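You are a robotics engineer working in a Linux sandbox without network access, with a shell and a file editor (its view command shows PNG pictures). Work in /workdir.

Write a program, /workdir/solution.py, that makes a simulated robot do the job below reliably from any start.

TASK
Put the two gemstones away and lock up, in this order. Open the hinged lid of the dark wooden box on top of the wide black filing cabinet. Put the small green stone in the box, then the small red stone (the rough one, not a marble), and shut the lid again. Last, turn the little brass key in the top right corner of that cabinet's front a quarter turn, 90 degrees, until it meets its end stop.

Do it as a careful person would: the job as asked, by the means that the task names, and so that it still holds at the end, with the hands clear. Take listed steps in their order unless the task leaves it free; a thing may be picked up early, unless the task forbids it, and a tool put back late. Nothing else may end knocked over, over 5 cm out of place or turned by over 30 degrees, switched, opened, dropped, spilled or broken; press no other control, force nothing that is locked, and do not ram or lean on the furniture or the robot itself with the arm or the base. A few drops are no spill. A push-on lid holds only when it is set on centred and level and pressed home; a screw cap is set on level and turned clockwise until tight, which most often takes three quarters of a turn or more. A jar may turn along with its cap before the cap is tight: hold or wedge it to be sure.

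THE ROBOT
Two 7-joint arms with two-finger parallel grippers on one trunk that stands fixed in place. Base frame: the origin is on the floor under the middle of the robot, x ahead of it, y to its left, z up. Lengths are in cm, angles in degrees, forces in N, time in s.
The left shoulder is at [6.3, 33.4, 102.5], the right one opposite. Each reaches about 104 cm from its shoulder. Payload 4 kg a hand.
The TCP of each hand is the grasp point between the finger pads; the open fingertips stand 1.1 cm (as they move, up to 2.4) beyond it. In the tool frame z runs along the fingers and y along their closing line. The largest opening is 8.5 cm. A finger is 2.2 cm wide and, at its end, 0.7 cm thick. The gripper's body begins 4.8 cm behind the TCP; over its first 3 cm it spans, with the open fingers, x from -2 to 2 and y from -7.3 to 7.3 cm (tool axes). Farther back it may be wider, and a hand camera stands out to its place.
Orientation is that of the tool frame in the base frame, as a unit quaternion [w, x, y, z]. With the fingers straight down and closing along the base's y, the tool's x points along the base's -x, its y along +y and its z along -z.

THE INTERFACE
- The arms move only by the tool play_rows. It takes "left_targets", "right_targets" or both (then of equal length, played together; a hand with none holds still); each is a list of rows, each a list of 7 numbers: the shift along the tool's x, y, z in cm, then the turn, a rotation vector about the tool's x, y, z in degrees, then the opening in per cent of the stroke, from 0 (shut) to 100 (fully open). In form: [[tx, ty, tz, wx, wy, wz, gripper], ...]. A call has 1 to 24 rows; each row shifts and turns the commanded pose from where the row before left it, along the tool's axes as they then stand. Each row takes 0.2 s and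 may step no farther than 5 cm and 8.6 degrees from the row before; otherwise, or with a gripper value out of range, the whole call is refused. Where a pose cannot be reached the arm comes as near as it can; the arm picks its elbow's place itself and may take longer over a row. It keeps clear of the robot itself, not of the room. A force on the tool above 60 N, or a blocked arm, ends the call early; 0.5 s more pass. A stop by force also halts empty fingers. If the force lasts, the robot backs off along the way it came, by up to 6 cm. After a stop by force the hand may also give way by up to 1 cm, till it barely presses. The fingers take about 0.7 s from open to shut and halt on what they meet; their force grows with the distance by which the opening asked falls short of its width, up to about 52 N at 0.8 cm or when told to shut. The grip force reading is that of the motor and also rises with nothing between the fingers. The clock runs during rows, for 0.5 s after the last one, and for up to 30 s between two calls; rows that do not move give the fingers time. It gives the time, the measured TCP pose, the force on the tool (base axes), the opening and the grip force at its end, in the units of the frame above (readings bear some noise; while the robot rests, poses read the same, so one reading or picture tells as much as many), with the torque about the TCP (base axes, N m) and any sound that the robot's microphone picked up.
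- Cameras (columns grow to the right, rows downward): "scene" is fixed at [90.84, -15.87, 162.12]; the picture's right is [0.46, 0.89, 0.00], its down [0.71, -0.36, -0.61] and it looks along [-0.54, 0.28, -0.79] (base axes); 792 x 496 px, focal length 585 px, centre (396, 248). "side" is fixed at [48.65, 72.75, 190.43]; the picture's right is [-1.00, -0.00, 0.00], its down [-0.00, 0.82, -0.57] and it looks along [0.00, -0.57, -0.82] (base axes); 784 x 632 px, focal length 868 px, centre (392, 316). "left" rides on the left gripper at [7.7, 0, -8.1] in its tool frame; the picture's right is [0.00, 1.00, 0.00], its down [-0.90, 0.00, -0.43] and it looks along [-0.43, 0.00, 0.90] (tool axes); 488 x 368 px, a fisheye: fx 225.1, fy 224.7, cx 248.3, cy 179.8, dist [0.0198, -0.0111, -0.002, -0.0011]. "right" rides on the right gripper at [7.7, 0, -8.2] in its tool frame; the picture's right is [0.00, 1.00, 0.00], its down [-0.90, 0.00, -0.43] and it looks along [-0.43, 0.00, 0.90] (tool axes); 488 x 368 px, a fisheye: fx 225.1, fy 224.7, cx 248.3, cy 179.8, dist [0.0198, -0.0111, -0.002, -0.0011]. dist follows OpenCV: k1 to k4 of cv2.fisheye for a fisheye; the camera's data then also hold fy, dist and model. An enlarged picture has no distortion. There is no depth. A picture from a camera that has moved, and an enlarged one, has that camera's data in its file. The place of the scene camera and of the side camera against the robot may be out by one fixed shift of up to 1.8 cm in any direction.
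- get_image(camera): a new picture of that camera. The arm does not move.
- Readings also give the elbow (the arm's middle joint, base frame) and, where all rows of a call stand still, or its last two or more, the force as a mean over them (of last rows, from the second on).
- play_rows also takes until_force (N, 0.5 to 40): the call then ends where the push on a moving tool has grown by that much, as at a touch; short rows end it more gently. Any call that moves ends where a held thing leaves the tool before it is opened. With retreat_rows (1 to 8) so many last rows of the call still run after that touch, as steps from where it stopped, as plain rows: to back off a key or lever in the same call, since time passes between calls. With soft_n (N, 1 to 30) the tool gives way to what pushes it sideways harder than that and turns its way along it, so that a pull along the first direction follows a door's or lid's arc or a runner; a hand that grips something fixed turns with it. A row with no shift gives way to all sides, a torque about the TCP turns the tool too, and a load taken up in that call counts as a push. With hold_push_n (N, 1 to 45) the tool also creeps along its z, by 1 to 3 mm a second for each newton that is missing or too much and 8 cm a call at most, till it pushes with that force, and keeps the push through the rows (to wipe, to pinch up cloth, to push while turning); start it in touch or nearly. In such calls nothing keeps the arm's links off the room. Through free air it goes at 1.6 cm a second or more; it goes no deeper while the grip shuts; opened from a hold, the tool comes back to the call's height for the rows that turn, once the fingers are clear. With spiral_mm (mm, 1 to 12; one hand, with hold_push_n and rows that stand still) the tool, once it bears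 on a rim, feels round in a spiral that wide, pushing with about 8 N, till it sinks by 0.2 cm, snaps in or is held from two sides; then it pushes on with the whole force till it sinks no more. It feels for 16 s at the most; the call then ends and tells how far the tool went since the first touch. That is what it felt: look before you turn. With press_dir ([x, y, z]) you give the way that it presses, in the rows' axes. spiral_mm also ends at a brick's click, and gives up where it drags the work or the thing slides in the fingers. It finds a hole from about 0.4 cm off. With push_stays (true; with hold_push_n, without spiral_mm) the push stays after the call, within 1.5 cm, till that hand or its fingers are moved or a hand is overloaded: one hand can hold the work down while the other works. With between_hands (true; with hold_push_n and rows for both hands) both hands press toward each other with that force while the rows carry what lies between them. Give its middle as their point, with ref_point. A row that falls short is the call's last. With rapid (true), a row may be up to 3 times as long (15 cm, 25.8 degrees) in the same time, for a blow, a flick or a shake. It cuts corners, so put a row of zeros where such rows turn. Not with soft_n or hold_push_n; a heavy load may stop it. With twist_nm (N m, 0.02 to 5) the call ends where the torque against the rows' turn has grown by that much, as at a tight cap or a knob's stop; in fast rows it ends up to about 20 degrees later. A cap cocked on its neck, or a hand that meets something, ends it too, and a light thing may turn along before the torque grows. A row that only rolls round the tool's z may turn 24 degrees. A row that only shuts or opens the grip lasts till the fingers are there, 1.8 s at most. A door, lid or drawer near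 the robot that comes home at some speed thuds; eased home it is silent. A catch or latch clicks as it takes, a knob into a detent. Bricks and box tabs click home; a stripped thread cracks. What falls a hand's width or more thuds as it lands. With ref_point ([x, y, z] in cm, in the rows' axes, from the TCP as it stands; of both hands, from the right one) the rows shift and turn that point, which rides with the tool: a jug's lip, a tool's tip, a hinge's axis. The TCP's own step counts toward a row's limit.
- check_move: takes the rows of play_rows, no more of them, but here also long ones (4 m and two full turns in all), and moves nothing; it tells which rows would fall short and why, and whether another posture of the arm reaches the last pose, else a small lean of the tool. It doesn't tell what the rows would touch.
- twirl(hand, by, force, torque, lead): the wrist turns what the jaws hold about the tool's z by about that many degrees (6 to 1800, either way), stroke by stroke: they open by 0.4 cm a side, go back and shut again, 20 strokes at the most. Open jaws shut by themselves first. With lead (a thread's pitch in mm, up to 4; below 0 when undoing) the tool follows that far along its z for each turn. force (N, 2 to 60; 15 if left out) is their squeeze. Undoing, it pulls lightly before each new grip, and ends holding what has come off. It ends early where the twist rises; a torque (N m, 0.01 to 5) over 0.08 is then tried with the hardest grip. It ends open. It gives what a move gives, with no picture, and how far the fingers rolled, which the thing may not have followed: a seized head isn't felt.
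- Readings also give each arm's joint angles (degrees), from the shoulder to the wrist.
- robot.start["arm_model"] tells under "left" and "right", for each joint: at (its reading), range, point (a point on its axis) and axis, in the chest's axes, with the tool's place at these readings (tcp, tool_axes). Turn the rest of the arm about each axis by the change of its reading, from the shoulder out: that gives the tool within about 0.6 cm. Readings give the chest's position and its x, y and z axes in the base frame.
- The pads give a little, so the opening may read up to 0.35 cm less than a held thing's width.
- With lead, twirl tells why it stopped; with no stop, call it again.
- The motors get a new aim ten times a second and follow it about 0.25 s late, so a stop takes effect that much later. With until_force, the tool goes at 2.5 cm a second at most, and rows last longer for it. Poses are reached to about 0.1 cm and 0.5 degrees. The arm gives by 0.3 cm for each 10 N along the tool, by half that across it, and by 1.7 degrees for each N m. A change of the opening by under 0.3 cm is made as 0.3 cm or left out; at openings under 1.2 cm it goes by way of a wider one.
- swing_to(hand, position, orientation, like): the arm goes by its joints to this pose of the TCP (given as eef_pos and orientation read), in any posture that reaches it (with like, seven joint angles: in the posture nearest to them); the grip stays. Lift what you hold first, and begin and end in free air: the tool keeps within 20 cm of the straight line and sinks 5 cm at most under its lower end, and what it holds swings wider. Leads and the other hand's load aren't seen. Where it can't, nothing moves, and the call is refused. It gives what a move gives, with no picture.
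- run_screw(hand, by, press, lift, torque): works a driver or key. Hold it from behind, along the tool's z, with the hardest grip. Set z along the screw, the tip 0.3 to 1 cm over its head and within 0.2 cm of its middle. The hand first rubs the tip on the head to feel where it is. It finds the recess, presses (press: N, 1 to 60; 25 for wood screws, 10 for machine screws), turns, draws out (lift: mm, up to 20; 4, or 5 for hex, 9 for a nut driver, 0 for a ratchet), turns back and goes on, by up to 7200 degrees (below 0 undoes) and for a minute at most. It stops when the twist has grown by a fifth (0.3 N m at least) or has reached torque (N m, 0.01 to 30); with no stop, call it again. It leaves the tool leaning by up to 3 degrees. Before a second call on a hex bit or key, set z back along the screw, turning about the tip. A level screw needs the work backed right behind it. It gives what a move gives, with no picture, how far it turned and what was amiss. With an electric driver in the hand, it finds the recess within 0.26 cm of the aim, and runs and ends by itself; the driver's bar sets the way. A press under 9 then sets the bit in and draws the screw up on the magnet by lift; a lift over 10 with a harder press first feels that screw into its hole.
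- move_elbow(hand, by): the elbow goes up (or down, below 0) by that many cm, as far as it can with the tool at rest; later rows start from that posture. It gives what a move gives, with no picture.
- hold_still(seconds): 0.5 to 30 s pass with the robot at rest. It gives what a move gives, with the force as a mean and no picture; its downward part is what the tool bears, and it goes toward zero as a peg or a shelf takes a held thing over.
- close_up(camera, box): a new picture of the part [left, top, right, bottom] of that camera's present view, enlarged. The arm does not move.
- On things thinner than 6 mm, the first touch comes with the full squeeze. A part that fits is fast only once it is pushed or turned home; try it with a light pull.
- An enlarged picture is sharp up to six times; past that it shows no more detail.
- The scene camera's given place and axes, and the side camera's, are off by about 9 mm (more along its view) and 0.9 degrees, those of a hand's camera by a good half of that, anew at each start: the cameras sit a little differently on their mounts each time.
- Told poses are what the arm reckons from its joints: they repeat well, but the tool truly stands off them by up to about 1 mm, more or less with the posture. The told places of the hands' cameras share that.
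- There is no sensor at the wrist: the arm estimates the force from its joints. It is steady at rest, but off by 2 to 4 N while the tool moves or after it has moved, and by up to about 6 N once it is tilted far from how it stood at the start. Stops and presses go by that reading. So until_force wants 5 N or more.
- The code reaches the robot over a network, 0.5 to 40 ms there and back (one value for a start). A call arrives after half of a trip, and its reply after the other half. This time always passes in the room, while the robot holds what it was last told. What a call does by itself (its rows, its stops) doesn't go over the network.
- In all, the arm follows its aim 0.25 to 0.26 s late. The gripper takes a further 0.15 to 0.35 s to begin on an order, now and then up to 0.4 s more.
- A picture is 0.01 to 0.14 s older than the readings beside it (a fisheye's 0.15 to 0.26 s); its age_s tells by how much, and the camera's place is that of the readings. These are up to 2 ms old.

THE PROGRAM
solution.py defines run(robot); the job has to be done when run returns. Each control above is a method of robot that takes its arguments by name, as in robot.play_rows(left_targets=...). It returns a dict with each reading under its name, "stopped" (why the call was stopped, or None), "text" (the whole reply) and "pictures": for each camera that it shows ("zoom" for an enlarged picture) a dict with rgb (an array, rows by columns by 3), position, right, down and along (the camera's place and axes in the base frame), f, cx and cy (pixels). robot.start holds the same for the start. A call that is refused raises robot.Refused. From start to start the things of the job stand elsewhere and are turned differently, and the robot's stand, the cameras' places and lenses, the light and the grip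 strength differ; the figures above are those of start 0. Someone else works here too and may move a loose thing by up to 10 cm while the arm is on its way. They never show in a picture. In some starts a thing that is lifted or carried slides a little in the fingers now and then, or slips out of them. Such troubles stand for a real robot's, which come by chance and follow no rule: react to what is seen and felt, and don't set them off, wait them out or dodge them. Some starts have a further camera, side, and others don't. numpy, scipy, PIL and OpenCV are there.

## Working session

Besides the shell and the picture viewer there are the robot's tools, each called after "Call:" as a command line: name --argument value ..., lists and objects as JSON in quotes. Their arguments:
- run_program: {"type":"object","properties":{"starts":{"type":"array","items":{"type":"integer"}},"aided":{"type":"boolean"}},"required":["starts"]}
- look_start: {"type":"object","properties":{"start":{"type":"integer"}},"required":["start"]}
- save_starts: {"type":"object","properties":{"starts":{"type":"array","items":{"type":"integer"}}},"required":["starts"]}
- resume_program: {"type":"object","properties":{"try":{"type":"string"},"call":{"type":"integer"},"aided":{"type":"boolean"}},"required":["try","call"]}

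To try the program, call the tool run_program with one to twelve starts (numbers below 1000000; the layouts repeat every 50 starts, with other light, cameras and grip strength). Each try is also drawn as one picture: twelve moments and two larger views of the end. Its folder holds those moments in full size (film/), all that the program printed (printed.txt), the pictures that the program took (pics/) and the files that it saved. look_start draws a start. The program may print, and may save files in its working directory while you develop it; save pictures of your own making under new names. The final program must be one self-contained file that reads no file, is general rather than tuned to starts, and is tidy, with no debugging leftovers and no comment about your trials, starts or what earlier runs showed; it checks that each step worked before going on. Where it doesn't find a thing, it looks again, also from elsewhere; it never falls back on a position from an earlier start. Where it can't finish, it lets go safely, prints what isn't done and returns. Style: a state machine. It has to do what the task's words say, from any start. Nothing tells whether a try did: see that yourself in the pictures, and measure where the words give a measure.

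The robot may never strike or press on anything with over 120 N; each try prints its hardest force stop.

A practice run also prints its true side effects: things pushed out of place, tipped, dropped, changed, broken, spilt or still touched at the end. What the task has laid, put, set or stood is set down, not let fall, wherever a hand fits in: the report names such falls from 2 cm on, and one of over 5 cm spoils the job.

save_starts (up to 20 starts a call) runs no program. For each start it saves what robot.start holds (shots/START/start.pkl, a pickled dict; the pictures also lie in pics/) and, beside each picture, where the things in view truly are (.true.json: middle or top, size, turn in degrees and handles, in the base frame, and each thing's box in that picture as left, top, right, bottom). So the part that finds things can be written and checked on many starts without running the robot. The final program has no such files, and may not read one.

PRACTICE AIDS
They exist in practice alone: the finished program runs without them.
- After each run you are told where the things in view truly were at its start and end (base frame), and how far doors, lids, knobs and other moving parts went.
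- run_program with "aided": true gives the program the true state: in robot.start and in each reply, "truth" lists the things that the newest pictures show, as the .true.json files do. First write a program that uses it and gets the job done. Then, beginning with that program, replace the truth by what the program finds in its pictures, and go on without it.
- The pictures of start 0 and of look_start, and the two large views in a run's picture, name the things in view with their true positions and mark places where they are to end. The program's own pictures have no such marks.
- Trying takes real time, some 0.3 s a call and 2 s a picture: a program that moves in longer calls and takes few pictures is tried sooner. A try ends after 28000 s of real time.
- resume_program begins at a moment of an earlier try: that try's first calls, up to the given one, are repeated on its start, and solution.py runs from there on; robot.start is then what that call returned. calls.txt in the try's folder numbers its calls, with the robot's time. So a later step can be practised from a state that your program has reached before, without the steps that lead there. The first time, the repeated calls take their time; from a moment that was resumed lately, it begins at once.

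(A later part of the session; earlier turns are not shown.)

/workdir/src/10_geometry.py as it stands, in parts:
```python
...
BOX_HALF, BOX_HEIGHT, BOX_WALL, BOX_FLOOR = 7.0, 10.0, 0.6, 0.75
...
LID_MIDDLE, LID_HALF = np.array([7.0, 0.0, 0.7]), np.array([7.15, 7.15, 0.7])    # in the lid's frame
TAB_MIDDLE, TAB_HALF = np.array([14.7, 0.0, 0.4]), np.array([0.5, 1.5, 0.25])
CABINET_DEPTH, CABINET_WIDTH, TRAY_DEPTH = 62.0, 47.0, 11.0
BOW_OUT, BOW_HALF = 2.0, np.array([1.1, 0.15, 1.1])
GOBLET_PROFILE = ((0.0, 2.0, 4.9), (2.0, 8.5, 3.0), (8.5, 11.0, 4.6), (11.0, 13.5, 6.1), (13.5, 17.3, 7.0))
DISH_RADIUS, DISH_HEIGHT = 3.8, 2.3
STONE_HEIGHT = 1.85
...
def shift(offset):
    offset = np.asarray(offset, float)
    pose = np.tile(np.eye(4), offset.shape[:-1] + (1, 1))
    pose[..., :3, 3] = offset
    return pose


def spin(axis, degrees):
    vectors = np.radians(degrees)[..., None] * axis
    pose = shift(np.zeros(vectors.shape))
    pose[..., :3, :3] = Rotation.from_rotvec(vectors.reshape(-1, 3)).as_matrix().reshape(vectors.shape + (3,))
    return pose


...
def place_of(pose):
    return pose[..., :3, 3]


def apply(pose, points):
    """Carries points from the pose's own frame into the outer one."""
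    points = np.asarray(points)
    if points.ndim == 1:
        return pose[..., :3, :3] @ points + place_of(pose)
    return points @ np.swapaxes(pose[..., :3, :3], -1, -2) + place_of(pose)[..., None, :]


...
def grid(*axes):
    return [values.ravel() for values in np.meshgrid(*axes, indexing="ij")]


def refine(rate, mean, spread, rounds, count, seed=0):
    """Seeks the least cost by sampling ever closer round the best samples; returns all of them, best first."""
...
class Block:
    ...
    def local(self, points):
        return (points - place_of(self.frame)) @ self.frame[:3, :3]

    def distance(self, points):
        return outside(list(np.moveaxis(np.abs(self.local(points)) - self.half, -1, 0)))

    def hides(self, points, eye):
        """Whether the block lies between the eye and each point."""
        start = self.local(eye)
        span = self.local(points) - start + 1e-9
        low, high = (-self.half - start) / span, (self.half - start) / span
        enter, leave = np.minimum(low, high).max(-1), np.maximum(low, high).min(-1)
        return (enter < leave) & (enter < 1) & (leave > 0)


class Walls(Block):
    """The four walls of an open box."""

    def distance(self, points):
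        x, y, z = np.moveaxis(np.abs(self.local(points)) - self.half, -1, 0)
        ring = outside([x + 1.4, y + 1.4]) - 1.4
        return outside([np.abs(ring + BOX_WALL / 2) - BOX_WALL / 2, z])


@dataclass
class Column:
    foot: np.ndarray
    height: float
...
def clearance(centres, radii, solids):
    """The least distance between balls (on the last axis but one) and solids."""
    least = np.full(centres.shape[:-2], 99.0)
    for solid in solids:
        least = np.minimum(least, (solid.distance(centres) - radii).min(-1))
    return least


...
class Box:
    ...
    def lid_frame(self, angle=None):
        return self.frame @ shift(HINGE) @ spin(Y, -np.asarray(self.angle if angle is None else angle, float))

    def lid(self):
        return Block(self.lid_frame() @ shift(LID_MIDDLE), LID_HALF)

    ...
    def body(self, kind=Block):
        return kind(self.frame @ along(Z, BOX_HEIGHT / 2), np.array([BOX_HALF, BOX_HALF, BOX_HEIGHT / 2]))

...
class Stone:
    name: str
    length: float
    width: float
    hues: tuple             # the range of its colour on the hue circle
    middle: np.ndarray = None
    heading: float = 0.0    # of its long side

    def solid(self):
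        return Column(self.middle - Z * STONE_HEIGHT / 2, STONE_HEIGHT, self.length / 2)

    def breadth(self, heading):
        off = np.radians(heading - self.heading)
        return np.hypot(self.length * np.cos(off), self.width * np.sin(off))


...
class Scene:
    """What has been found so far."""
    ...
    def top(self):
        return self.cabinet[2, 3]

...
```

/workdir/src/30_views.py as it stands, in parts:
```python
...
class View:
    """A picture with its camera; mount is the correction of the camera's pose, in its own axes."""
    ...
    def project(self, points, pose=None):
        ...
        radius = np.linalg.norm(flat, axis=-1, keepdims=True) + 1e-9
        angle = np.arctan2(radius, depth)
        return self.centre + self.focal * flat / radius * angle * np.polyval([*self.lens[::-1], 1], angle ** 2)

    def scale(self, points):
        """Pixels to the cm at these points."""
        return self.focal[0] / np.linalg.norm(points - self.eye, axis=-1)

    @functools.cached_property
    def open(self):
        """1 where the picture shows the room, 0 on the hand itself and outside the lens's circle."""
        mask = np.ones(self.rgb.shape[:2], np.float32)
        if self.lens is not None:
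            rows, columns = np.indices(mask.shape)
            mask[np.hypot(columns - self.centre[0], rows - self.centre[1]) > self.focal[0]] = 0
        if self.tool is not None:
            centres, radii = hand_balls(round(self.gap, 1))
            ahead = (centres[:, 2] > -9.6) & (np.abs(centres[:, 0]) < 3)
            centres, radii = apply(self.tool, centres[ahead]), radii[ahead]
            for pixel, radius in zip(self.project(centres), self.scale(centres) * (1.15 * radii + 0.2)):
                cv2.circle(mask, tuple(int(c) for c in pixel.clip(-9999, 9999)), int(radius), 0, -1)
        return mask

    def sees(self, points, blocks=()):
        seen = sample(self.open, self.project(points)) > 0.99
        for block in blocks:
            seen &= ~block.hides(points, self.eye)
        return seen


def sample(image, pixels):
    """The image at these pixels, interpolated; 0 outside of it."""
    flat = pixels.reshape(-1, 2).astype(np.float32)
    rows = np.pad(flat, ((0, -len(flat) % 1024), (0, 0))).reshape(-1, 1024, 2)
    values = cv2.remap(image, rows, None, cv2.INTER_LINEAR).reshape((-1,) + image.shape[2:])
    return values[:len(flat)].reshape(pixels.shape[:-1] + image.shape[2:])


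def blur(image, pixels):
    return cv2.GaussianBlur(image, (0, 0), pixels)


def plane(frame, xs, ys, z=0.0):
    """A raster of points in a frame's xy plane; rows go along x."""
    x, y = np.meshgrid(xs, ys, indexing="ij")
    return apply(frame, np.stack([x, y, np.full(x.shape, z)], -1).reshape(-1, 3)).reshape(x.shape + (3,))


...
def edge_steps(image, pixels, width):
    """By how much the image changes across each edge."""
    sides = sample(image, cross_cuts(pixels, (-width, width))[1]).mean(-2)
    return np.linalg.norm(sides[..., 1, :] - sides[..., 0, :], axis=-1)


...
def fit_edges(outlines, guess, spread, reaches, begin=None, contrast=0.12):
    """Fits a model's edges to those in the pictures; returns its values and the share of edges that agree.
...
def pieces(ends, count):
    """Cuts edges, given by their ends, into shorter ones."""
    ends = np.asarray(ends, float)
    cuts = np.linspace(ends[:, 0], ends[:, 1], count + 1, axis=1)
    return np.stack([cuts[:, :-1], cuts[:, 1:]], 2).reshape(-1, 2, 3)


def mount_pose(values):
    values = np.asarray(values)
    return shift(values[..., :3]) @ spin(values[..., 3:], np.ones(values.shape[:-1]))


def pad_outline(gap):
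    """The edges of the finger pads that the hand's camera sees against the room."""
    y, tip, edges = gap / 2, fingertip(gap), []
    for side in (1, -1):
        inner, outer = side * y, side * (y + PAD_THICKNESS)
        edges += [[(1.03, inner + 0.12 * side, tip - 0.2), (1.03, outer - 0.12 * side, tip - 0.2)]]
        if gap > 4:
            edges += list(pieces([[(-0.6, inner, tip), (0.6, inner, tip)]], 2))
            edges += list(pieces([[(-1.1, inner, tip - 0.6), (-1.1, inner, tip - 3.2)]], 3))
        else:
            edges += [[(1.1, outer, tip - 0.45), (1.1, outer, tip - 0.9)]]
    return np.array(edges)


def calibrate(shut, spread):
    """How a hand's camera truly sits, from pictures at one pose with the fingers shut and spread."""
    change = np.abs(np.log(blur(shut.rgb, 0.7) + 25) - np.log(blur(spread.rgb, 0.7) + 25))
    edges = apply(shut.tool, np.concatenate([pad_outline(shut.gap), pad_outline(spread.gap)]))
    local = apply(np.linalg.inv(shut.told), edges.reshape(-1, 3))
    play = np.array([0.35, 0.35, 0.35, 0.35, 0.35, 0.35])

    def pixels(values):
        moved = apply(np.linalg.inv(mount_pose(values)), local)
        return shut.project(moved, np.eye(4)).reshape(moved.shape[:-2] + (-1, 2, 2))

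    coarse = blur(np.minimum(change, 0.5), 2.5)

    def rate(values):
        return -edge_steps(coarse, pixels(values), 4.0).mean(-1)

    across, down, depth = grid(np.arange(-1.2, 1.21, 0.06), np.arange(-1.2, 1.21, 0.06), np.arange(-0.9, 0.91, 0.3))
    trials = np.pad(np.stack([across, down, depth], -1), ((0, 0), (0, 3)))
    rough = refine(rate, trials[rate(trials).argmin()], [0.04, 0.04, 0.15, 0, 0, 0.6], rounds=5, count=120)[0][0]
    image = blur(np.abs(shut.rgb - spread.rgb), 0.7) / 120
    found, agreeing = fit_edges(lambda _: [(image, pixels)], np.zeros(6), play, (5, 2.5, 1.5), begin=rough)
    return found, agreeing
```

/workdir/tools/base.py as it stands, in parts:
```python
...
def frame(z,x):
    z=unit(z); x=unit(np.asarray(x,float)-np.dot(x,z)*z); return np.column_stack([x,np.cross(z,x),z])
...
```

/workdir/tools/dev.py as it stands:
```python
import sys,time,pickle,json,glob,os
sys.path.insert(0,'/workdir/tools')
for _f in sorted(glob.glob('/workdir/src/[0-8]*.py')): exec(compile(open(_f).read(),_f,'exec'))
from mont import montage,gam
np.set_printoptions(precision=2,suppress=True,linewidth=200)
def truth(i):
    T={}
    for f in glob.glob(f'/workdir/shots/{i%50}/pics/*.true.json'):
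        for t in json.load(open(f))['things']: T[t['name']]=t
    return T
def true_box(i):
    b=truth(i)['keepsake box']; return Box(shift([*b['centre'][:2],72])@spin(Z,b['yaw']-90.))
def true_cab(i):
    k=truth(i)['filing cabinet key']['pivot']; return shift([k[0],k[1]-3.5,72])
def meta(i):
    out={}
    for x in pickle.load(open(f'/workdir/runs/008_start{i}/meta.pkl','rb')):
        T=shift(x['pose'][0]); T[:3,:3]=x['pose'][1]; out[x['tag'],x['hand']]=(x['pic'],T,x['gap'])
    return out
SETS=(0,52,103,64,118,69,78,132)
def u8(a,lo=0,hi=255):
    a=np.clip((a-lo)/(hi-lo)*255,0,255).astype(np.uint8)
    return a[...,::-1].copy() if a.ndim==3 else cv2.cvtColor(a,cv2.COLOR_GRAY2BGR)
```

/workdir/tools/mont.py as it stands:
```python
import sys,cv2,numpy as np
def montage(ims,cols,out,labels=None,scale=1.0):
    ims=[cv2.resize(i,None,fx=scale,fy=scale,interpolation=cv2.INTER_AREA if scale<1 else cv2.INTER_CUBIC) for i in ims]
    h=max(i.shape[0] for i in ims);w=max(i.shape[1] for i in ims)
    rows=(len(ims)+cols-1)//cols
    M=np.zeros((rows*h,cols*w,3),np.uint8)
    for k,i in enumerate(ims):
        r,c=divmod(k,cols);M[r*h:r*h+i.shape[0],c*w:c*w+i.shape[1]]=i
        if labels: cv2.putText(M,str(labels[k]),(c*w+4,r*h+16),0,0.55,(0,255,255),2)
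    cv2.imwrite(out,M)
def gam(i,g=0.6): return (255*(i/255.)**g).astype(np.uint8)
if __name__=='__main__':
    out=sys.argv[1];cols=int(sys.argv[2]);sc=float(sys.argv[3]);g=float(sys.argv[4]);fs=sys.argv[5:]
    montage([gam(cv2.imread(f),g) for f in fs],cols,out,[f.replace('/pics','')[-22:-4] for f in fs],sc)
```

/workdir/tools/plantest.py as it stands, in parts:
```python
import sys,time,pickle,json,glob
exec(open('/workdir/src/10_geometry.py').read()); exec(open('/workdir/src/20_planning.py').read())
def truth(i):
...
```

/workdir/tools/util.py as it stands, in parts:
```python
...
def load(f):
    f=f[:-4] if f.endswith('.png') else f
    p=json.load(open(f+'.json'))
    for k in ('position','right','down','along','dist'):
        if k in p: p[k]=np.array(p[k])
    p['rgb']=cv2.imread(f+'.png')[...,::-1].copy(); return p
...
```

View /workdir/view/m1.png

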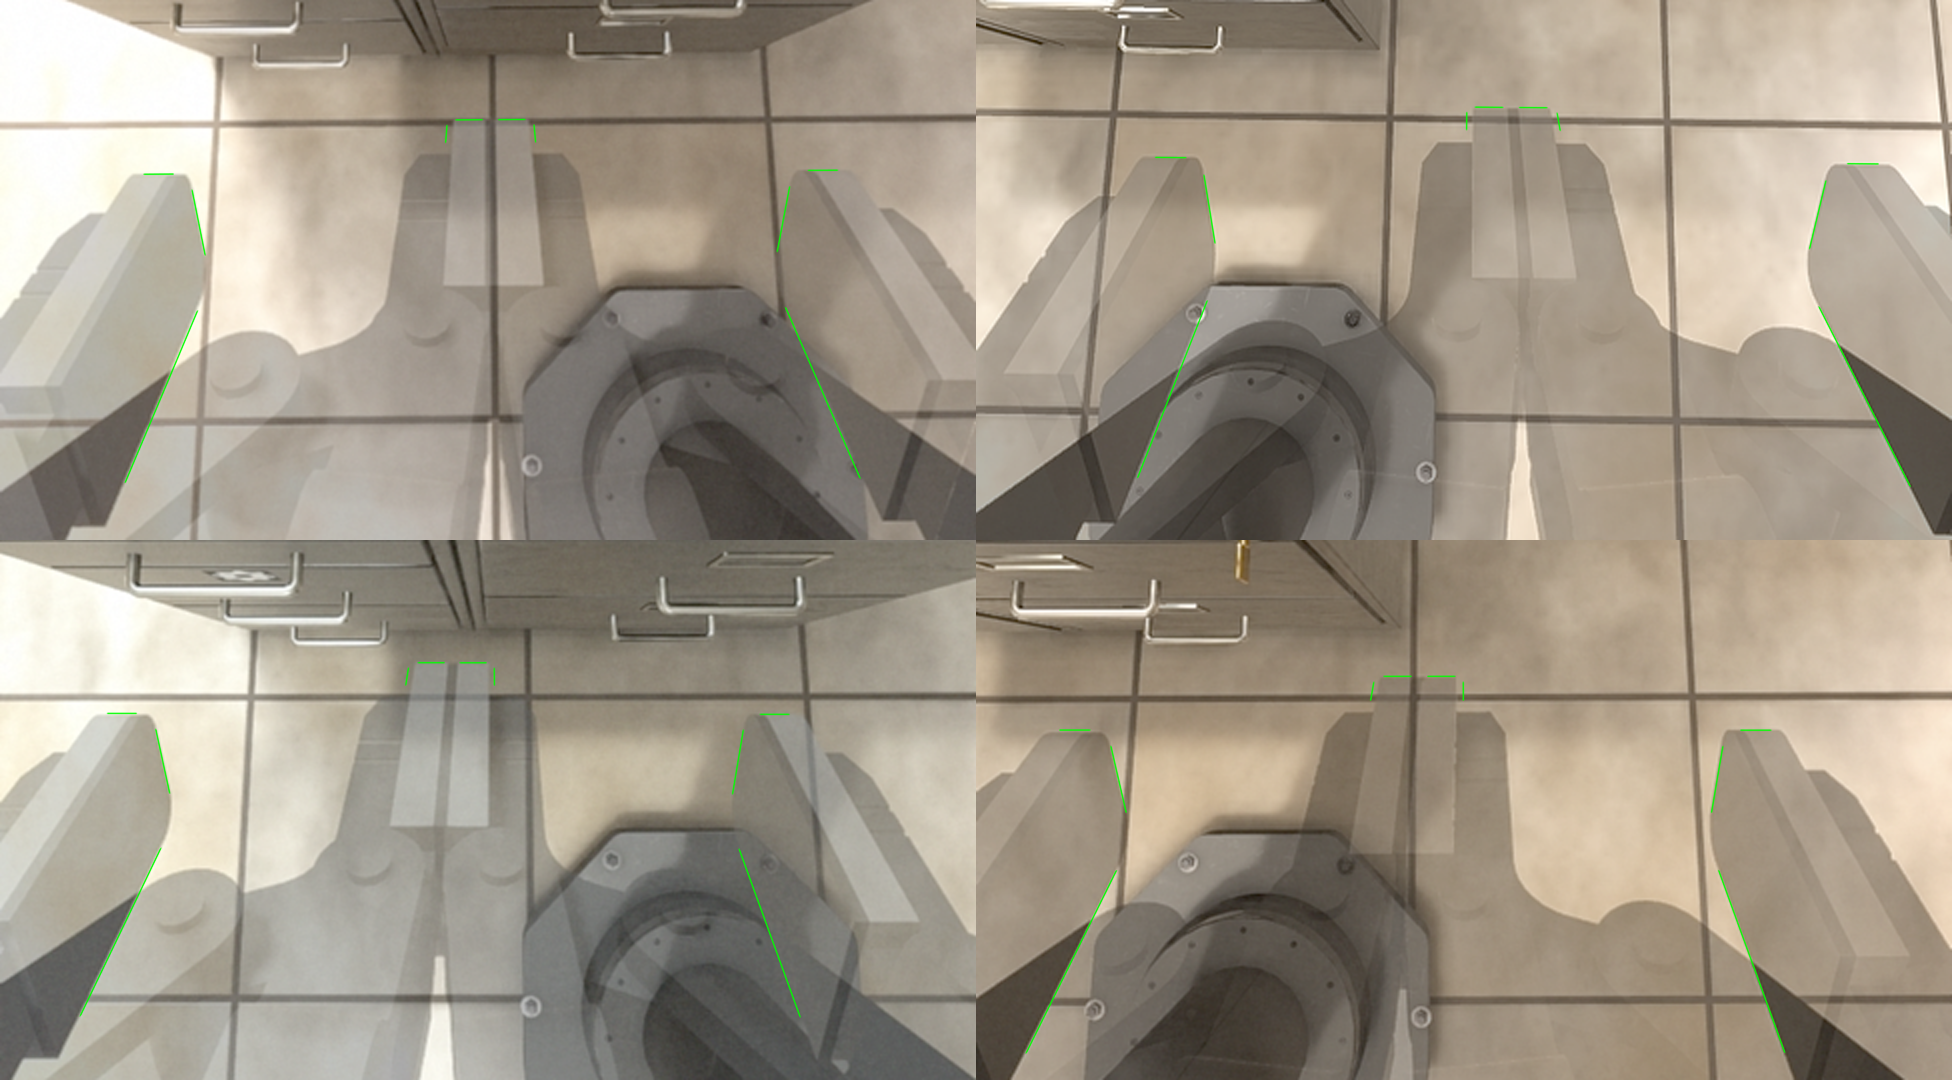

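```bash
cd /workdir; python3 - <<'E'
s=open('/workdir/src/30_views.py').read()
s=s.replace("edges += [[(1.1, outer, tip - 0.45), (1.1, outer, tip - 0.9)]]","edges += [[(1.1, outer - 0.07 * side, tip - 0.45), (1.1, outer - 0.07 * side, tip - 0.9)]]")
s=s.replace('''    def sees(self''','''    @functools.cached_property
    def tones(self):
        """Brightness (as a logarithm), redness and yellowness, with the dark parts of the picture as grey."""
        rgb = blur(self.rgb, 0.6)
        shown = rgb[self.open > 0]
        dark = shown[shown.sum(1) <= np.percentile(shown.sum(1), 35)] + 4
        red, green, blue = np.moveaxis(np.log(rgb + 4) - np.median(np.log(dark / dark.mean(1, keepdims=True)), 0), -1, 0)
        return np.dstack([0.5 * np.log(rgb.mean(-1) + 8), red - green, 0.6 * (green - blue)]).astype(np.float32)

    def sees(self''')
open('/workdir/src/30_views.py','w').write(s)
E
cat > /tmp/a.py <<'E'
exec(open('/workdir/tools/dev.py').read())
M=pickle.load(open('/workdir/runs/mounts.pkl','rb'))
D={}
ims=[]
for i in SETS:
    m=meta(i); cab=true_cab(i); T_=truth(i); box=true_box(i)
    gob=[Block(cab@shift([33.5,24,13]),np.array([6,6,4.5])),Block(cab@shift([33.5,24,5]),np.array([3,3,4.5]))]
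    for tag in(('ready','left'),('ready','right'),('s0','right'),('s1','right'),('s2','right')):
        p,T,g=m[tag]; v=View(p,mount_pose(M[i,tag[1]]),tool=T,gap=g)
        def add(n,P,bl=()):
            P=P.reshape(-1,3); s=v.sees(P,bl)
            if s.mean()>.6: D.setdefault(n,[]).append(np.median(sample(v.tones,v.project(P[s])),0))
        r=np.linspace(-1,1,7)
        add('top',plane(cab,20+18*r,23+20*r),[box.body(),box.lid()]+gob)
        add('lid',plane(box.frame,5*r,5*r,11.55))
        add('tab',plane(box.frame,7.8+.2*r,r,10.7),[box.lid()]+gob)
        add('gob',plane(cab,33.5+4*r,24+4*r,17))
        add('dish',apply(cab@shift([6,42,2])@spin(Z,np.arange(0,360,30.)),np.array([2.7,0,0])))
        for n in('malachite stone','jasper stone'): add(n,plane(shift(T_[n]['centre']),.8*r,.8*r,.5),[box.body(),box.lid()]+gob)
        if tag[0]=='s0' or tag==('ready','left'):
            P=plane(cab,np.arange(58,-10,-.3),np.arange(58,-10,-.3),5.); t=sample(v.tones,v.project(P))
            if i in(52,64,69,132): ims+= [u8(t[...,0],1.5,2.7),u8(t[...,1],-.4,.8),u8(t[...,2],-.2,.6)]
for n,a in D.items():
    a=np.array(a); print(n,len(a),'min',a.min(0),'p10',np.percentile(a,10,0),'med',np.median(a,0),'max',a.max(0))
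montage(ims,6,'/workdir/view/m1.png')
ims=[]
for i in range(0,40,4):
    st=pickle.load(open(f'/workdir/shots/{i}/start.pkl','rb')); v=View(st['pictures']['scene'])
    ims.append(gam(u8(sample(v.rgb,v.project(plane(true_cab(i),np.arange(65,-25,-.4),np.arange(65,-25,-.4))))),.6))
montage(ims,5,'/workdir/view/m2.png')
E
python3 /tmp/a.py
```

```text
top 32 min [ 1.6  -0.1  -0.05] p10 [ 1.69 -0.06 -0.03] med [ 1.77 -0.03 -0.01] max [ 1.89 -0.01  0.  ]
lid 36 min [ 1.71  0.06 -0.03] p10 [ 1.76  0.11 -0.02] med [ 1.85  0.15 -0.  ] max [1.99 0.26 0.03]
dish 31 min [ 1.81 -0.08  0.07] p10 [ 2.02 -0.02  0.12] med [2.2  0.01 0.21] max [2.32 0.06 0.32]
malachite stone 34 min [ 1.85 -0.62  0.03] p10 [ 1.99 -0.59  0.05] med [ 2.13 -0.54  0.07] max [ 2.32 -0.41  0.11]
jasper stone 30 min [1.89 0.39 0.01] p10 [1.92 0.47 0.09] med [2.1  0.51 0.12] max [2.34 0.62 0.18]
tab 27 min [1.61 0.08 0.11] p10 [1.92 0.1  0.24] med [2.03 0.15 0.3 ] max [2.32 0.22 0.42]
gob 39 min [ 1.68  0.04 -0.02] p10 [ 1.72  0.05 -0.  ] med [1.89 0.09 0.03] max [2.09 0.12 0.05]
```

View /workdir/view/m1.png

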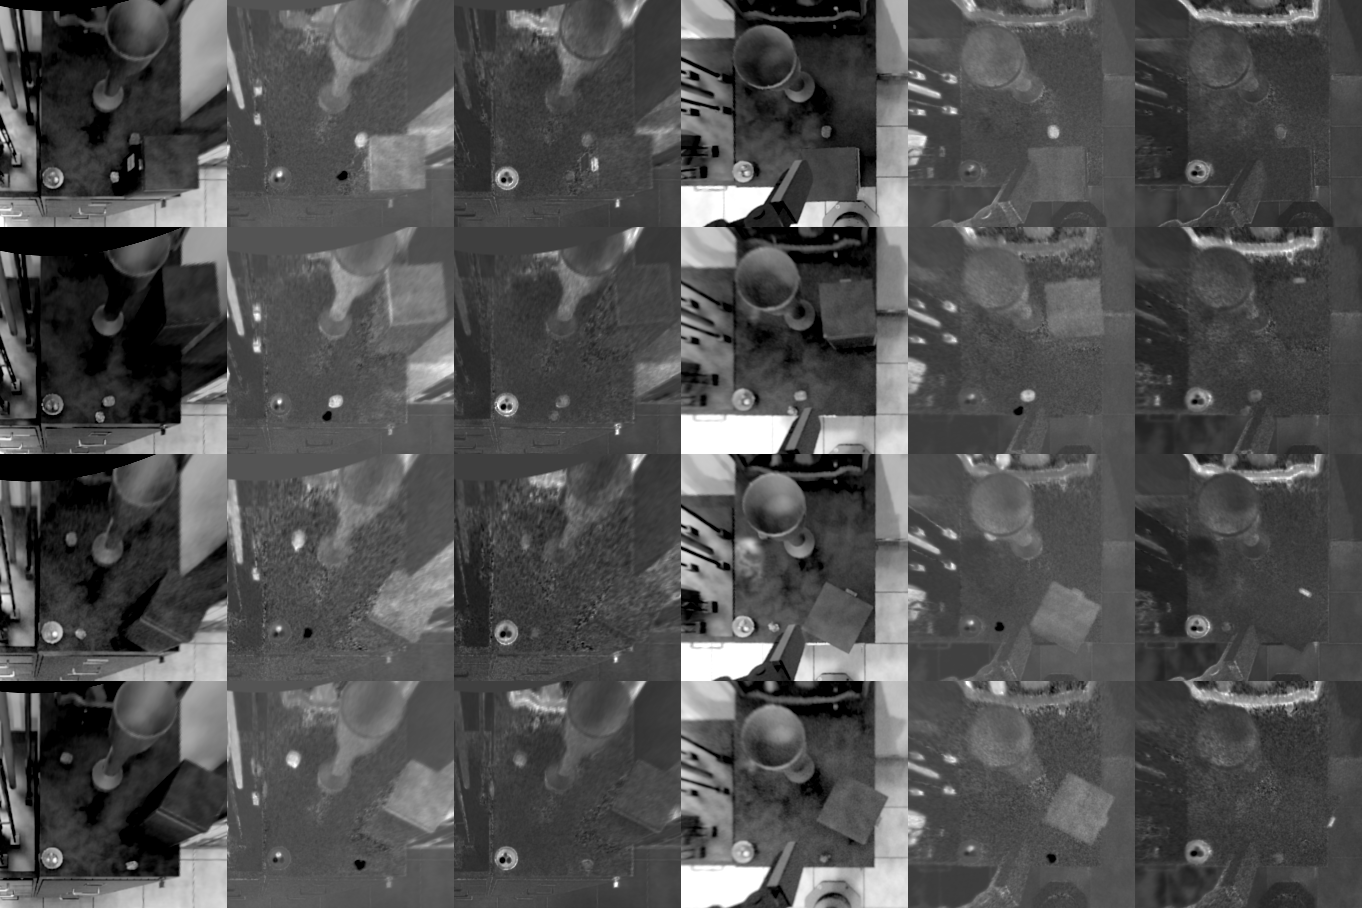

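View /workdir/view/m2.png

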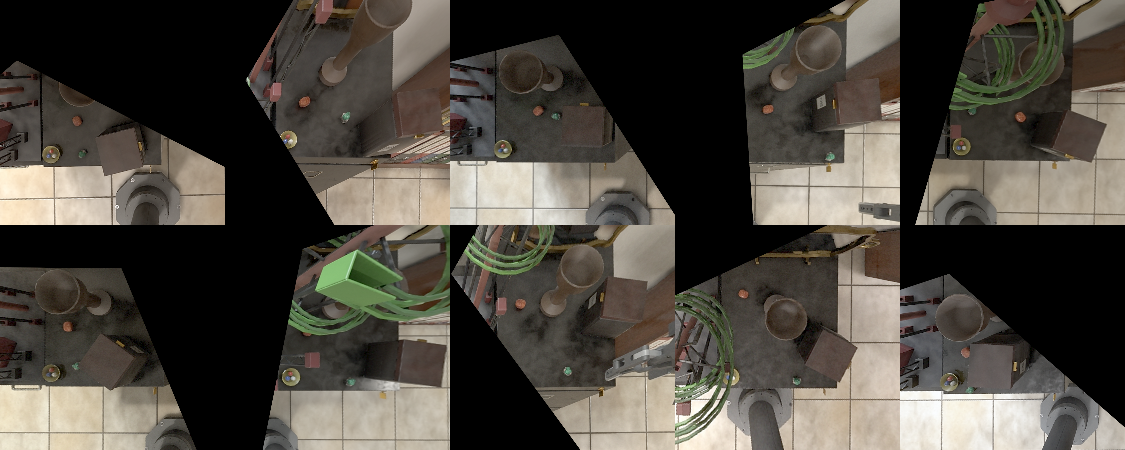

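```bash
cd /workdir; python3 - <<'E'
s=open('src/10_geometry.py').read()
s=s.replace("CABINET_DEPTH, CABINET_WIDTH, TRAY_DEPTH = 62.0, 47.0, 11.0","CABINET_DEPTH, CABINET_WIDTH, CABINET_HEIGHT, TRAY_DEPTH = 62.0, 47.0, 72.0, 11.0")
s=s.replace("    hues: tuple             # the range of its colour on the hue circle","    tint: tuple             # the redness at which its colour begins, and at which it is certain")
s=s.replace('''        return (enter < leave) & (enter < 1) & (leave > 0)
''','''        return (enter < leave) & (enter < 1) & (leave > 0)

    def edges(self, eye, outline_only=False):
        """The edges that face the eye, by their ends in the block's own frame."""
        eye, found = self.local(eye), []
        for axis, first, second in itertools.product(range(3), (1, -1), (1, -1)):
            ends = np.roll([[1, first, second], [-1, first, second]], axis, axis=1) * self.half
            facing = np.delete(np.sign(ends[0]) * eye > self.half, axis).sum()
            if facing == 1 or (facing == 2 and not outline_only):
                found.append(ends)
        return np.array(found).reshape(-1, 2, 3)

    def grown(self, margin):
        return Block(self.frame, self.half + margin)
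''')
open('src/10_geometry.py','w').write(s)
s=open('src/30_views.py').read()
s=s.replace('''(5, 2.5, 1.5), begin=rough)
    return found, agreeing
''','''(5, 2.5, 1.5), begin=rough)
    return mount_pose(found) if agreeing > 0.45 else None
''')
s=s.replace('''    def scale(self''','''    def at(self, image, points):
        return sample(image, self.project(points))

    def scale(self''').replace("seen = sample(self.open, self.project(points)) > 0.99","seen = self.at(self.open, points) > 0.99")
s=s.replace('''    def sees(self''','''    @functools.cached_property
    def soft_tones(self):
        return blur(self.tones, 1.3 if self.lens is not None else 3.0)

    def sees(self''')
open('src/30_views.py','w').write(s)
E
cat > src/40_finding.py <<'E'

# ---------------------------------------------------------------- finding the things

BRIGHT, RED, YELLOW = range(3)


def standing(values, height=CABINET_HEIGHT):
    """Upright frames from rows of x, y and heading."""
    values = np.asarray(values, float)
    return shift(values[..., :3] * [1, 1, 0] + height * Z) @ spin(Z, values[..., 2])


def heading_of(frame):
    return np.degrees(np.arctan2(frame[1, 0], frame[0, 0]))


def ramp(values, low, high):
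    return np.clip((values - low) / (high - low), 0, 1)


def peaks(scores, count, apart):
    """The highest local maxima of a map, as (row, column)."""
    scores = scores.astype(np.float32)
    found = np.argwhere((scores >= cv2.dilate(scores, np.ones((apart, apart)))) & (scores > 0))
    return [tuple(spot) for spot in found[np.argsort(-scores[tuple(found.T)])[:count]]]


def carry(frames, edges):
    """Edges, given by their ends, carried by one frame or by many."""
    return apply(frames, edges.reshape(-1, 3)).reshape(frames.shape[:-2] + edges.shape)


def in_sight(view, edges, blocks=()):
    return view.sees(np.linspace(edges[:, 0], edges[:, 1], 3), blocks).all(0)


def over_top(cabinet, height, step, rim=0.0):
    """A raster over the free part of the cabinet's top."""
    return plane(cabinet, np.arange(-rim, CABINET_DEPTH - TRAY_DEPTH + 1, step),
                 np.arange(-rim, CABINET_WIDTH + 0.5, step), height)


def find_cabinet(views):
    """The dark top's front right corner, from its two free edges."""
    edges = pieces([[(0, 1, 0), (0, 43, 0)], [(1, 0, 0), (43, 0, 0)]], 8)
    middles, outward = edges.mean(1), -np.repeat([X, Y], 8, axis=0)
    x, y = grid(np.arange(30, 90, 0.7), np.arange(-60, 15, 0.7))
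    corners, score = np.stack([x, y, np.full(len(x), CABINET_HEIGHT)], -1)[:, None], 0
    for view in views:
        inner, outer = (view.at(view.soft_tones[..., BRIGHT], corners + middles + k * outward) for k in (-1.5, 1.5))
        dark = np.percentile(view.tones[..., BRIGHT][view.open > 0], 12)
        evidence = np.tanh((outer - inner) / 0.1) - 2 * ramp(inner - dark, 0.15, 0.4)
        score = score + (evidence * view.sees(corners + middles)).reshape(len(x), 2, 8).mean(-1)
    best = (score.sum(1) + score.min(1)).argmax()

    def outlines(values):
        shown = [(view, edges[in_sight(view, carry(standing(values), edges))]) for view in views]
        return [(view.tones, lambda trial, view=view, some=some: view.project(carry(standing(trial), some)))
                for view, some in shown]

    values, agreeing = fit_edges(outlines, [x[best], y[best], 0], [1.5, 1.5, 1.5], (7, 4, 2), contrast=0.2)
    return standing(values) if agreeing > 0.15 else None


def box_from(values):
    return Box(standing(values), values[..., 3])


def box_evidence(views, values):
    """How much the pictures look like a box with each of these places, headings and lid angles."""
    boxes = box_from(values)
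    lids = boxes.lid_frame() @ shift(LID_MIDDLE)
    square = np.array([[-1, -1, 1], [1, -1, 1], [1, 1, 1], [-1, 1, 1], [-1, -1, 1.0]])
    square = pieces(np.stack([square[:-1], square[1:]], 1), 2)
    edges = np.concatenate([carry(lids, square * LID_HALF), carry(lids, square[:6] * LID_HALF * [1, 1, -1]),
                            carry(boxes.frame, square[:6] * [BOX_HALF, BOX_HALF, BOX_HEIGHT])], 1)
    wood = apply(lids, plane(np.eye(4), *[np.linspace(-5.5, 5.5, 4)] * 2).reshape(-1, 3))
    tabs = apply(boxes.lid_frame(), TAB_MIDDLE + 0.15 * X)
    total = 0
    for view in views:
        steps = edge_steps(view.soft_tones, view.project(edges), 2.5 if view.lens is not None else 7)
        total = (total + 2 * (np.tanh(steps / 0.15) * view.sees(edges.mean(-2))).mean(-1)
                 + (np.tanh((view.at(view.soft_tones[..., RED], wood) - 0.03) / 0.08) * view.sees(wood)).mean(-1)
                 + 0.7 * ramp(view.at(view.soft_tones[..., YELLOW], tabs), 0.04, 0.2) * view.sees(tabs))
    return total / len(views)


def fit_box(views, box, play=(0.5, 0.5, 2.0), swing=3.0):
    """Refines a box by the edges of its body, lid and tab; also gives the share of them that agree."""
    def blocks_of(values):
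        trial = box_from(values)
        return trial.body(), trial.lid(), trial.tab()

    def outlines(values):
        blocks, found = blocks_of(values), []
        solid = [block.grown(-0.04) for block in blocks]
        for view in views:
            parts = [pieces(block.edges(view.eye, outline_only=count == 1), count)
                     for block, count in zip(blocks, (4, 7, 1))]
            parts = [edges[in_sight(view, carry(block.frame, edges), solid)] for block, edges in zip(blocks, parts)]
            parts[2] = np.tile(parts[2], (3, 1, 1))
            found.append((view.tones, lambda trial, view=view, parts=parts: view.project(
                np.concatenate([carry(block.frame, edges) for block, edges in zip(blocks_of(trial), parts)]))))
        return found

    pixels = max(view.scale(place_of(box.tab().frame)) for view in views)
    reaches = np.geomspace(max(3, pixels * play[0]), 1.5, 4)
    guess = [*box.frame[:2, 3], heading_of(box.frame), box.angle]
    values, agreeing = fit_edges(outlines, guess, [*play, swing if box.angle else 1e-3], reaches)
    return Box(standing(values), max(values[3], 0.0) if box.angle else 0.0), agreeing


def find_box(views, cabinet, angles):
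    """The box, with its lid near one of these angles. Every brass speck is tried as its tab."""
    trials = []
    for angle in angles:
        tab = place_of(Box(np.eye(4), angle).tab().frame)
        points = over_top(cabinet, tab[2], 0.3, rim=9)
        brass = np.max([view.at(view.tones[..., YELLOW], points) * view.sees(points) for view in views], 0)
        for spot in peaks(blur(brass, 1.5) - blur(brass, 7) - 0.03, 16, 9):
            headings = np.arange(0, 360, 6.0)
            places = points[spot] - apply(spin(Z, headings), tab)
            trials.append(np.column_stack([places[:, :2], headings, np.full(len(headings), angle)]))
    if not trials:
        return None
    trials, best = np.concatenate(trials), (0, None)
    evidence = box_evidence(views, trials)
    for _ in range(4):
        guess = trials[evidence.argmax()]
        evidence[(np.abs(trials - guess) < [4, 4, 20, 5]).all(1)] = -9
        values, costs = refine(lambda values: -box_evidence(views, values), guess, [0.7, 0.7, 4, 7 * (guess[3] > 0)], 7, 80)
        best = max(best, (-costs[0], values[0]), key=lambda pair: pair[0])
    if best[0] < 0.9:
        return None
    box, agreeing = fit_box(views, box_from(best[1]))
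    box.score = (best[0], agreeing)
    return box if agreeing > 0.12 else None


def find_goblet(views, scene):
    """The goblet, by the circle of its rim."""
    _, height, radius = GOBLET_PROFILE[-1]
    circle = apply(spin(Z, np.arange(0, 361, 15.0)), radius * X)
    edges = np.stack([circle[:-1], circle[1:]], 1)
    middles, score = over_top(scene.cabinet, height, 0.7).reshape(-1, 3), 0
    for view in views:
        inner, outer = (view.at(view.soft_tones, middles[:, None] + k * circle) for k in (0.88, 1.17))
        score = score + (np.tanh((inner - outer).sum(-1) / 0.15) * view.sees(middles[:, None] + circle)).mean(-1)
    score[scene.box.body().distance(middles - 12 * Z) < 2] = 0
    if score.max() < 0.3 * len(views):
        return []

    def outlines(values):
        shown = [(view, edges[in_sight(view, edges + values)]) for view in views]
        return [(view.tones, lambda trial, view=view, some=some: view.project(some + trial)) for view, some in shown]

    foot = fit_edges(outlines, middles[score.argmax()], [0.6, 0.6, 0.01], (4, 2, 1.5))[0] - height * Z
    return [Column(foot + low * Z, high - low, radius + 0.1) for low, high, radius in GOBLET_PROFILE]


def find_dish(views, scene):
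    """The yellow dish that holds the marbles."""
    points = over_top(scene.cabinet, DISH_HEIGHT - 0.5, 0.3)
    yellow = np.mean([ramp(view.at(view.tones[..., YELLOW] - 0.4 * np.abs(view.tones[..., RED]), points), 0.05, 0.15)
                      * view.sees(points) for view in views], 0)
    score = cv2.filter2D(yellow, -1, cv2.getStructuringElement(cv2.MORPH_ELLIPSE, (23, 23)) / 400.0)
    spots = peaks(score - 0.22, 1, 9)
    return [Column(points[spot] - Z * (DISH_HEIGHT - 0.5), DISH_HEIGHT, DISH_RADIUS) for spot in spots]


def spot_stone(views, stone, points, hidden, step):
    """The place in a raster that most looks like the stone in any one view, if there is one."""
    shares = [ramp(view.at(view.tones[..., RED], points), *stone.tint) * ~hidden(view) for view in views]
    scores = np.sort([blur(share.astype(np.float32), 0.9 / step) for share in shares], 0)
    spots = peaks((scores[-1] > 0.35) * scores[-3:].sum(0), 1, 3)
    return points[spots[0]] if spots else None


def find_stone(views, scene, stone):
    """The middle of a stone that lies on the cabinet's top, outside the dish and the box."""
    points = over_top(scene.cabinet, 1.3, 0.25)
    in_dish = clearance(points[..., None, :], 0.2, scene.clutter.get("dish", [])) < 0
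    blocks = [scene.box.body().grown(0.3), scene.box.lid().grown(0.3)]
    found = spot_stone(views, stone, points, lambda view: in_dish | ~view.sees(points, blocks), 0.25)
    return None if found is None else found + Z * (STONE_HEIGHT / 2 - 1.3)


def find_stowed(views, box, stone):
    """The middle of a stone that lies in the open box."""
    inner = np.arange(-6.2, 6.21, 0.2)
    points = plane(box.frame, inner, inner, BOX_FLOOR + 1.3)

    def hidden(view):
        at_rim = points + (view.eye - points) * (BOX_HEIGHT - BOX_FLOOR - 1.3) / (view.eye[2] - points[..., 2:])
        behind_wall = np.abs(box.body().local(at_rim)[..., :2]).max(-1) > BOX_HALF - BOX_WALL
        return behind_wall | ~view.sees(points, [box.lid()])

    found = spot_stone(views, stone, points, hidden, 0.2)
    return None if found is None else found + Z * (STONE_HEIGHT / 2 - 1.3)
E
sed -i 's/(13.5, 17.3, 7.0))/(13.5, 17.2, 6.8))/' src/10_geometry.py
cat > /tmp/a.py <<'E'
exec(open('/workdir/tools/dev.py').read())
M=pickle.load(open('/workdir/runs/mounts.pkl','rb'))
for i in SETS:
    m=meta(i); cab=true_cab(i); T_=truth(i); tb=true_box(i)
    V={t:View(p,mount_pose(M[i,t[1]]),tool=T,gap=g) for t,(p,T,g) in m.items() if t[0][0] in 'sr'}
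    t=time.time()
    c0=find_cabinet([V[t] for t in V if t[0] in('start','ready')])
    vs=[V['s0','right'],V['s2','right'],V['ready','right'],V['ready','left']]
    c=find_cabinet(vs); e=lambda c,r:None if c is None else np.r_[c[:2,3]-r[:2,3],(heading_of(c)-heading_of(r)+180)%360-180]
    sc=Scene(c); sc.box=find_box(vs,c,[0]); g=find_goblet(vs,sc); sc.clutter['dish']=d=find_dish(vs,sc)
    st=[find_stone(vs,sc,Stone(n,3,3,tint))-T_[n]['centre'] for n,tint in(('malachite stone',(-.15,-.35)),('jasper stone',(.27,.4)))]
    print(i,'cab',e(c0,cab),e(c,cab),'box',e(sc.box.frame,tb.frame),np.array(sc.box.score),'gob',g and (g[0].foot-cab[:3,3])[:2],'dish',d and (d[0].foot-cab[:3,3])[:2],'st',st[0][:2],st[1][:2],round(time.time()-t,1))
print([ (t['centre'],t.get('size')) for n,t in T_.items() if n in('clay goblet','small dish')],cab[:3,3])
E
python3 /tmp/a.py
```

```text
0 cab [ 0.3  -0.73 -0.15] [ 0.51 -0.91 -0.11] box [-0.12  0.12  0.49] [2.63 0.42] gob [33.51 23.64] dish [ 6.29 41.08] st [-0.13  0.13] [-0.23 -0.09] 1.6
52 cab [ 0.02 -0.7   0.18] [ 0.79 -0.6   0.17] box [0.24 0.11 0.33] [2.47 0.44] gob [33.9  24.32] dish [ 6.37 41.72] st [0.02 0.32] [0.19 0.4 ] 1.6
103 cab [-0.34 -0.7  -1.75] [ 0.49 -0.38 -0.43] box [-0.13  0.19 -0.33] [3.05 0.38] gob [33.49 23.94] dish [ 5.91 41.58] st [-0.12  0.34] [-0.15  0.22] 1.7
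64 cab [-0.12 -0.85  0.19] [ 0.65 -0.55 -0.26] box [  9.51  16.3  -44.52] [2.17 0.17] gob [] dish [ 6.25 41.72] st [-0.02  0.44] [0.21 0.22] 1.6
118 cab [ 0.33 -0.86  0.08] [ 0.5  -1.24  0.14] box [ 0.   -0.18 -1.05] [2.93 0.5 ] gob [33.34 23.63] dish [ 6.1  40.78] st [-0.09 -0.14] [-0.23 -0.49] 1.5
69 cab [ 0.64 -0.79 -0.14] [ 0.69 -0.79 -0.1 ] box [ 0.48 -0.14 -0.75] [2.3  0.42] gob [33.26 23.76] dish [ 5.86 41.51] st [0.35 0.2 ] [-0.15 -0.05] 1.5
78 cab [ 0.62 -0.92  0.63] [ 0.83 -0.78 -0.18] box [ 0.35 -0.12 -0.59] [2.98 0.4 ] gob [33.35 23.81] dish [ 6.37 41.81] st [0.34 0.16] [-0.1  -0.13] 1.5
132 cab [ 0.66 -0.73 -0.29] [ 0.87 -0.67 -0.15] box [0.37 0.33 1.27] [2.55 0.4 ] gob [33.22 23.84] dish [ 6.38 41.62] st [0.42 0.22] [-0.13 -0.22] 1.6
[] [ 50.5 -22.   72. ]
```

```bash
cd /workdir; python3 - <<'E'
s=open('src/40_finding.py').read()
a=s.index("def find_box("); b=s.index("def find_goblet")
s=s[:a]+'''def likely_boxes(views, scene, angle):
    """A few places and headings at which the lid would cover a patch of dark wood."""
    spots = over_top(scene.cabinet, 0, 1.5).reshape(-1, 3)
    spots = spots[clearance(spots[:, None] + Z, BOX_HALF - 1, scene.clutter.get("goblet", [])) > 0]
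    index, headings = grid(np.arange(len(spots)), np.arange(0, 360, 12.0))
    trials = np.column_stack([spots[index, :2], headings, np.full(len(index), angle)])
    across, sideways = grid(*[(-9, -5.5, 0, 5.5, 9)] * 2)
    beyond = np.maximum(abs(across), abs(sideways)) > 7
    points = apply(box_from(trials).lid_frame() @ shift(LID_MIDDLE), np.stack([across, sideways, 0 * across], -1))
    wood = sum(ramp(view.at(view.soft_tones[..., RED] * view.open, points), 0, 0.14) for view in views)
    scores, found = wood[:, ~beyond].mean(1) - 0.6 * wood[:, beyond].mean(1), []
    for _ in range(12):
        found.append(trials[scores.argmax()])
        scores[(np.abs((trials - found[-1] + 180) % 360 - 180) < [5, 5, 40, 1]).all(1)] = -9
    return found


def find_box(views, scene, angles):
    """The box, with its lid near one of these angles."""
    def rate(values):
        return -box_evidence(views, values)

    def improved(guesses, spread, rounds, count):
        found = [refine(rate, guess, [spread, spread, 5 * spread, 8 * spread * (guess[3] > 0)], rounds, count)
                 for guess in guesses]
        return [values[0] for values, costs in sorted(found, key=lambda pair: pair[1][0])]

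    guesses = improved([guess for angle in angles for guess in likely_boxes(views, scene, angle)], 1.0, 2, 60)
    best = improved(guesses[:4], 0.5, 5, 60)[0]
    if best[3] == 0:
        best = improved([best + [0, 0, turn, 0] for turn in (0, 90, 180, 270)], 0.1, 1, 20)[0]
    box, agreeing = fit_box(views, box_from(best))
    box.score = (-rate(best[None])[0], agreeing)
    return box if agreeing > 0.2 else None


'''+s[b:]
s=s.replace("    score[scene.box.body().distance(middles - 12 * Z) < 2] = 0\n","")
s=s.replace("    if score.max() < 0.3 * len(views):","    print('gob',score.max()/len(views))\n    if score.max() < 0.3 * len(views):")
open('src/40_finding.py','w').write(s)
s=open('tools/dev.py').read()
s=s.replace("shift([k[0],k[1]-3.5,72])","shift([k[0]+.6,k[1]-4.2,72])")
open('tools/dev.py','w').write(s)
s=open('/tmp/a.py').read()
s=s.replace("sc.box=find_box(vs,c,[0]); g=find_goblet(vs,sc);","sc.clutter['goblet']=g=find_goblet(vs,sc); sc.box=find_box(vs,sc,[0]);")
open('/tmp/a.py','w').write(s)
E
python3 /tmp/a.py
```

```text
gob 0.31267273
0 cab [-0.3  -0.03 -0.15] [-0.09 -0.21 -0.11] box [-0.12  0.12  0.49] [2.63 0.42] gob [32.91 24.34] dish [ 5.69 41.78] st [-0.13  0.13] [-0.23 -0.09] 1.9
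gob 0.42342752
52 cab [-0.58 -0.    0.18] [0.19 0.1  0.17] box [0.24 0.11 0.32] [2.47 0.44] gob [33.3  25.02] dish [ 5.77 42.42] st [0.02 0.32] [0.19 0.4 ] 1.9
gob 0.35964894
103 cab [-0.94  0.   -1.75] [-0.11  0.32 -0.43] box [-0.04  0.48  2.02] [3.05 0.4 ] gob [32.89 24.64] dish [ 5.31 42.28] st [-0.12  0.34] [-0.15  0.22] 1.9
gob 0.42718136
64 cab [-0.72 -0.15  0.19] [ 0.05  0.15 -0.26] box [ 0.3  -0.01  0.48] [2.6  0.43] gob [33.1  24.51] dish [ 5.65 42.42] st [-0.02  0.44] [0.21 0.22] 2.0
gob 0.45366526
118 cab [-0.27 -0.16  0.08] [-0.1  -0.54  0.14] box [ 0.01 -0.18 -1.03] [2.93 0.5 ] gob [32.74 24.33] dish [ 5.5  41.48] st [-0.09 -0.14] [-0.23 -0.49] 2.0
gob 0.3761711
69 cab [ 0.04 -0.09 -0.14] [ 0.09 -0.09 -0.1 ] box [ 0.49 -0.14 -0.74] [2.3  0.42] gob [32.66 24.46] dish [ 5.26 42.21] st [0.35 0.2 ] [-0.15 -0.05] 2.1
gob 0.300656
78 cab [ 0.02 -0.22  0.63] [ 0.23 -0.08 -0.18] box [ 0.35 -0.12 -0.54] [2.98 0.4 ] gob [32.75 24.51] dish [ 5.77 42.51] st [0.34 0.16] [-0.1  -0.13] 1.9
gob 0.5275404
132 cab [ 0.06 -0.03 -0.29] [ 0.27  0.03 -0.15] box [0.37 0.31 1.1 ] [2.54 0.39] gob [32.62 24.54] dish [ 5.78 42.32] st [0.42 0.22] [-0.13 -0.22] 2.0
[] [ 51.1 -22.7  72. ]
```

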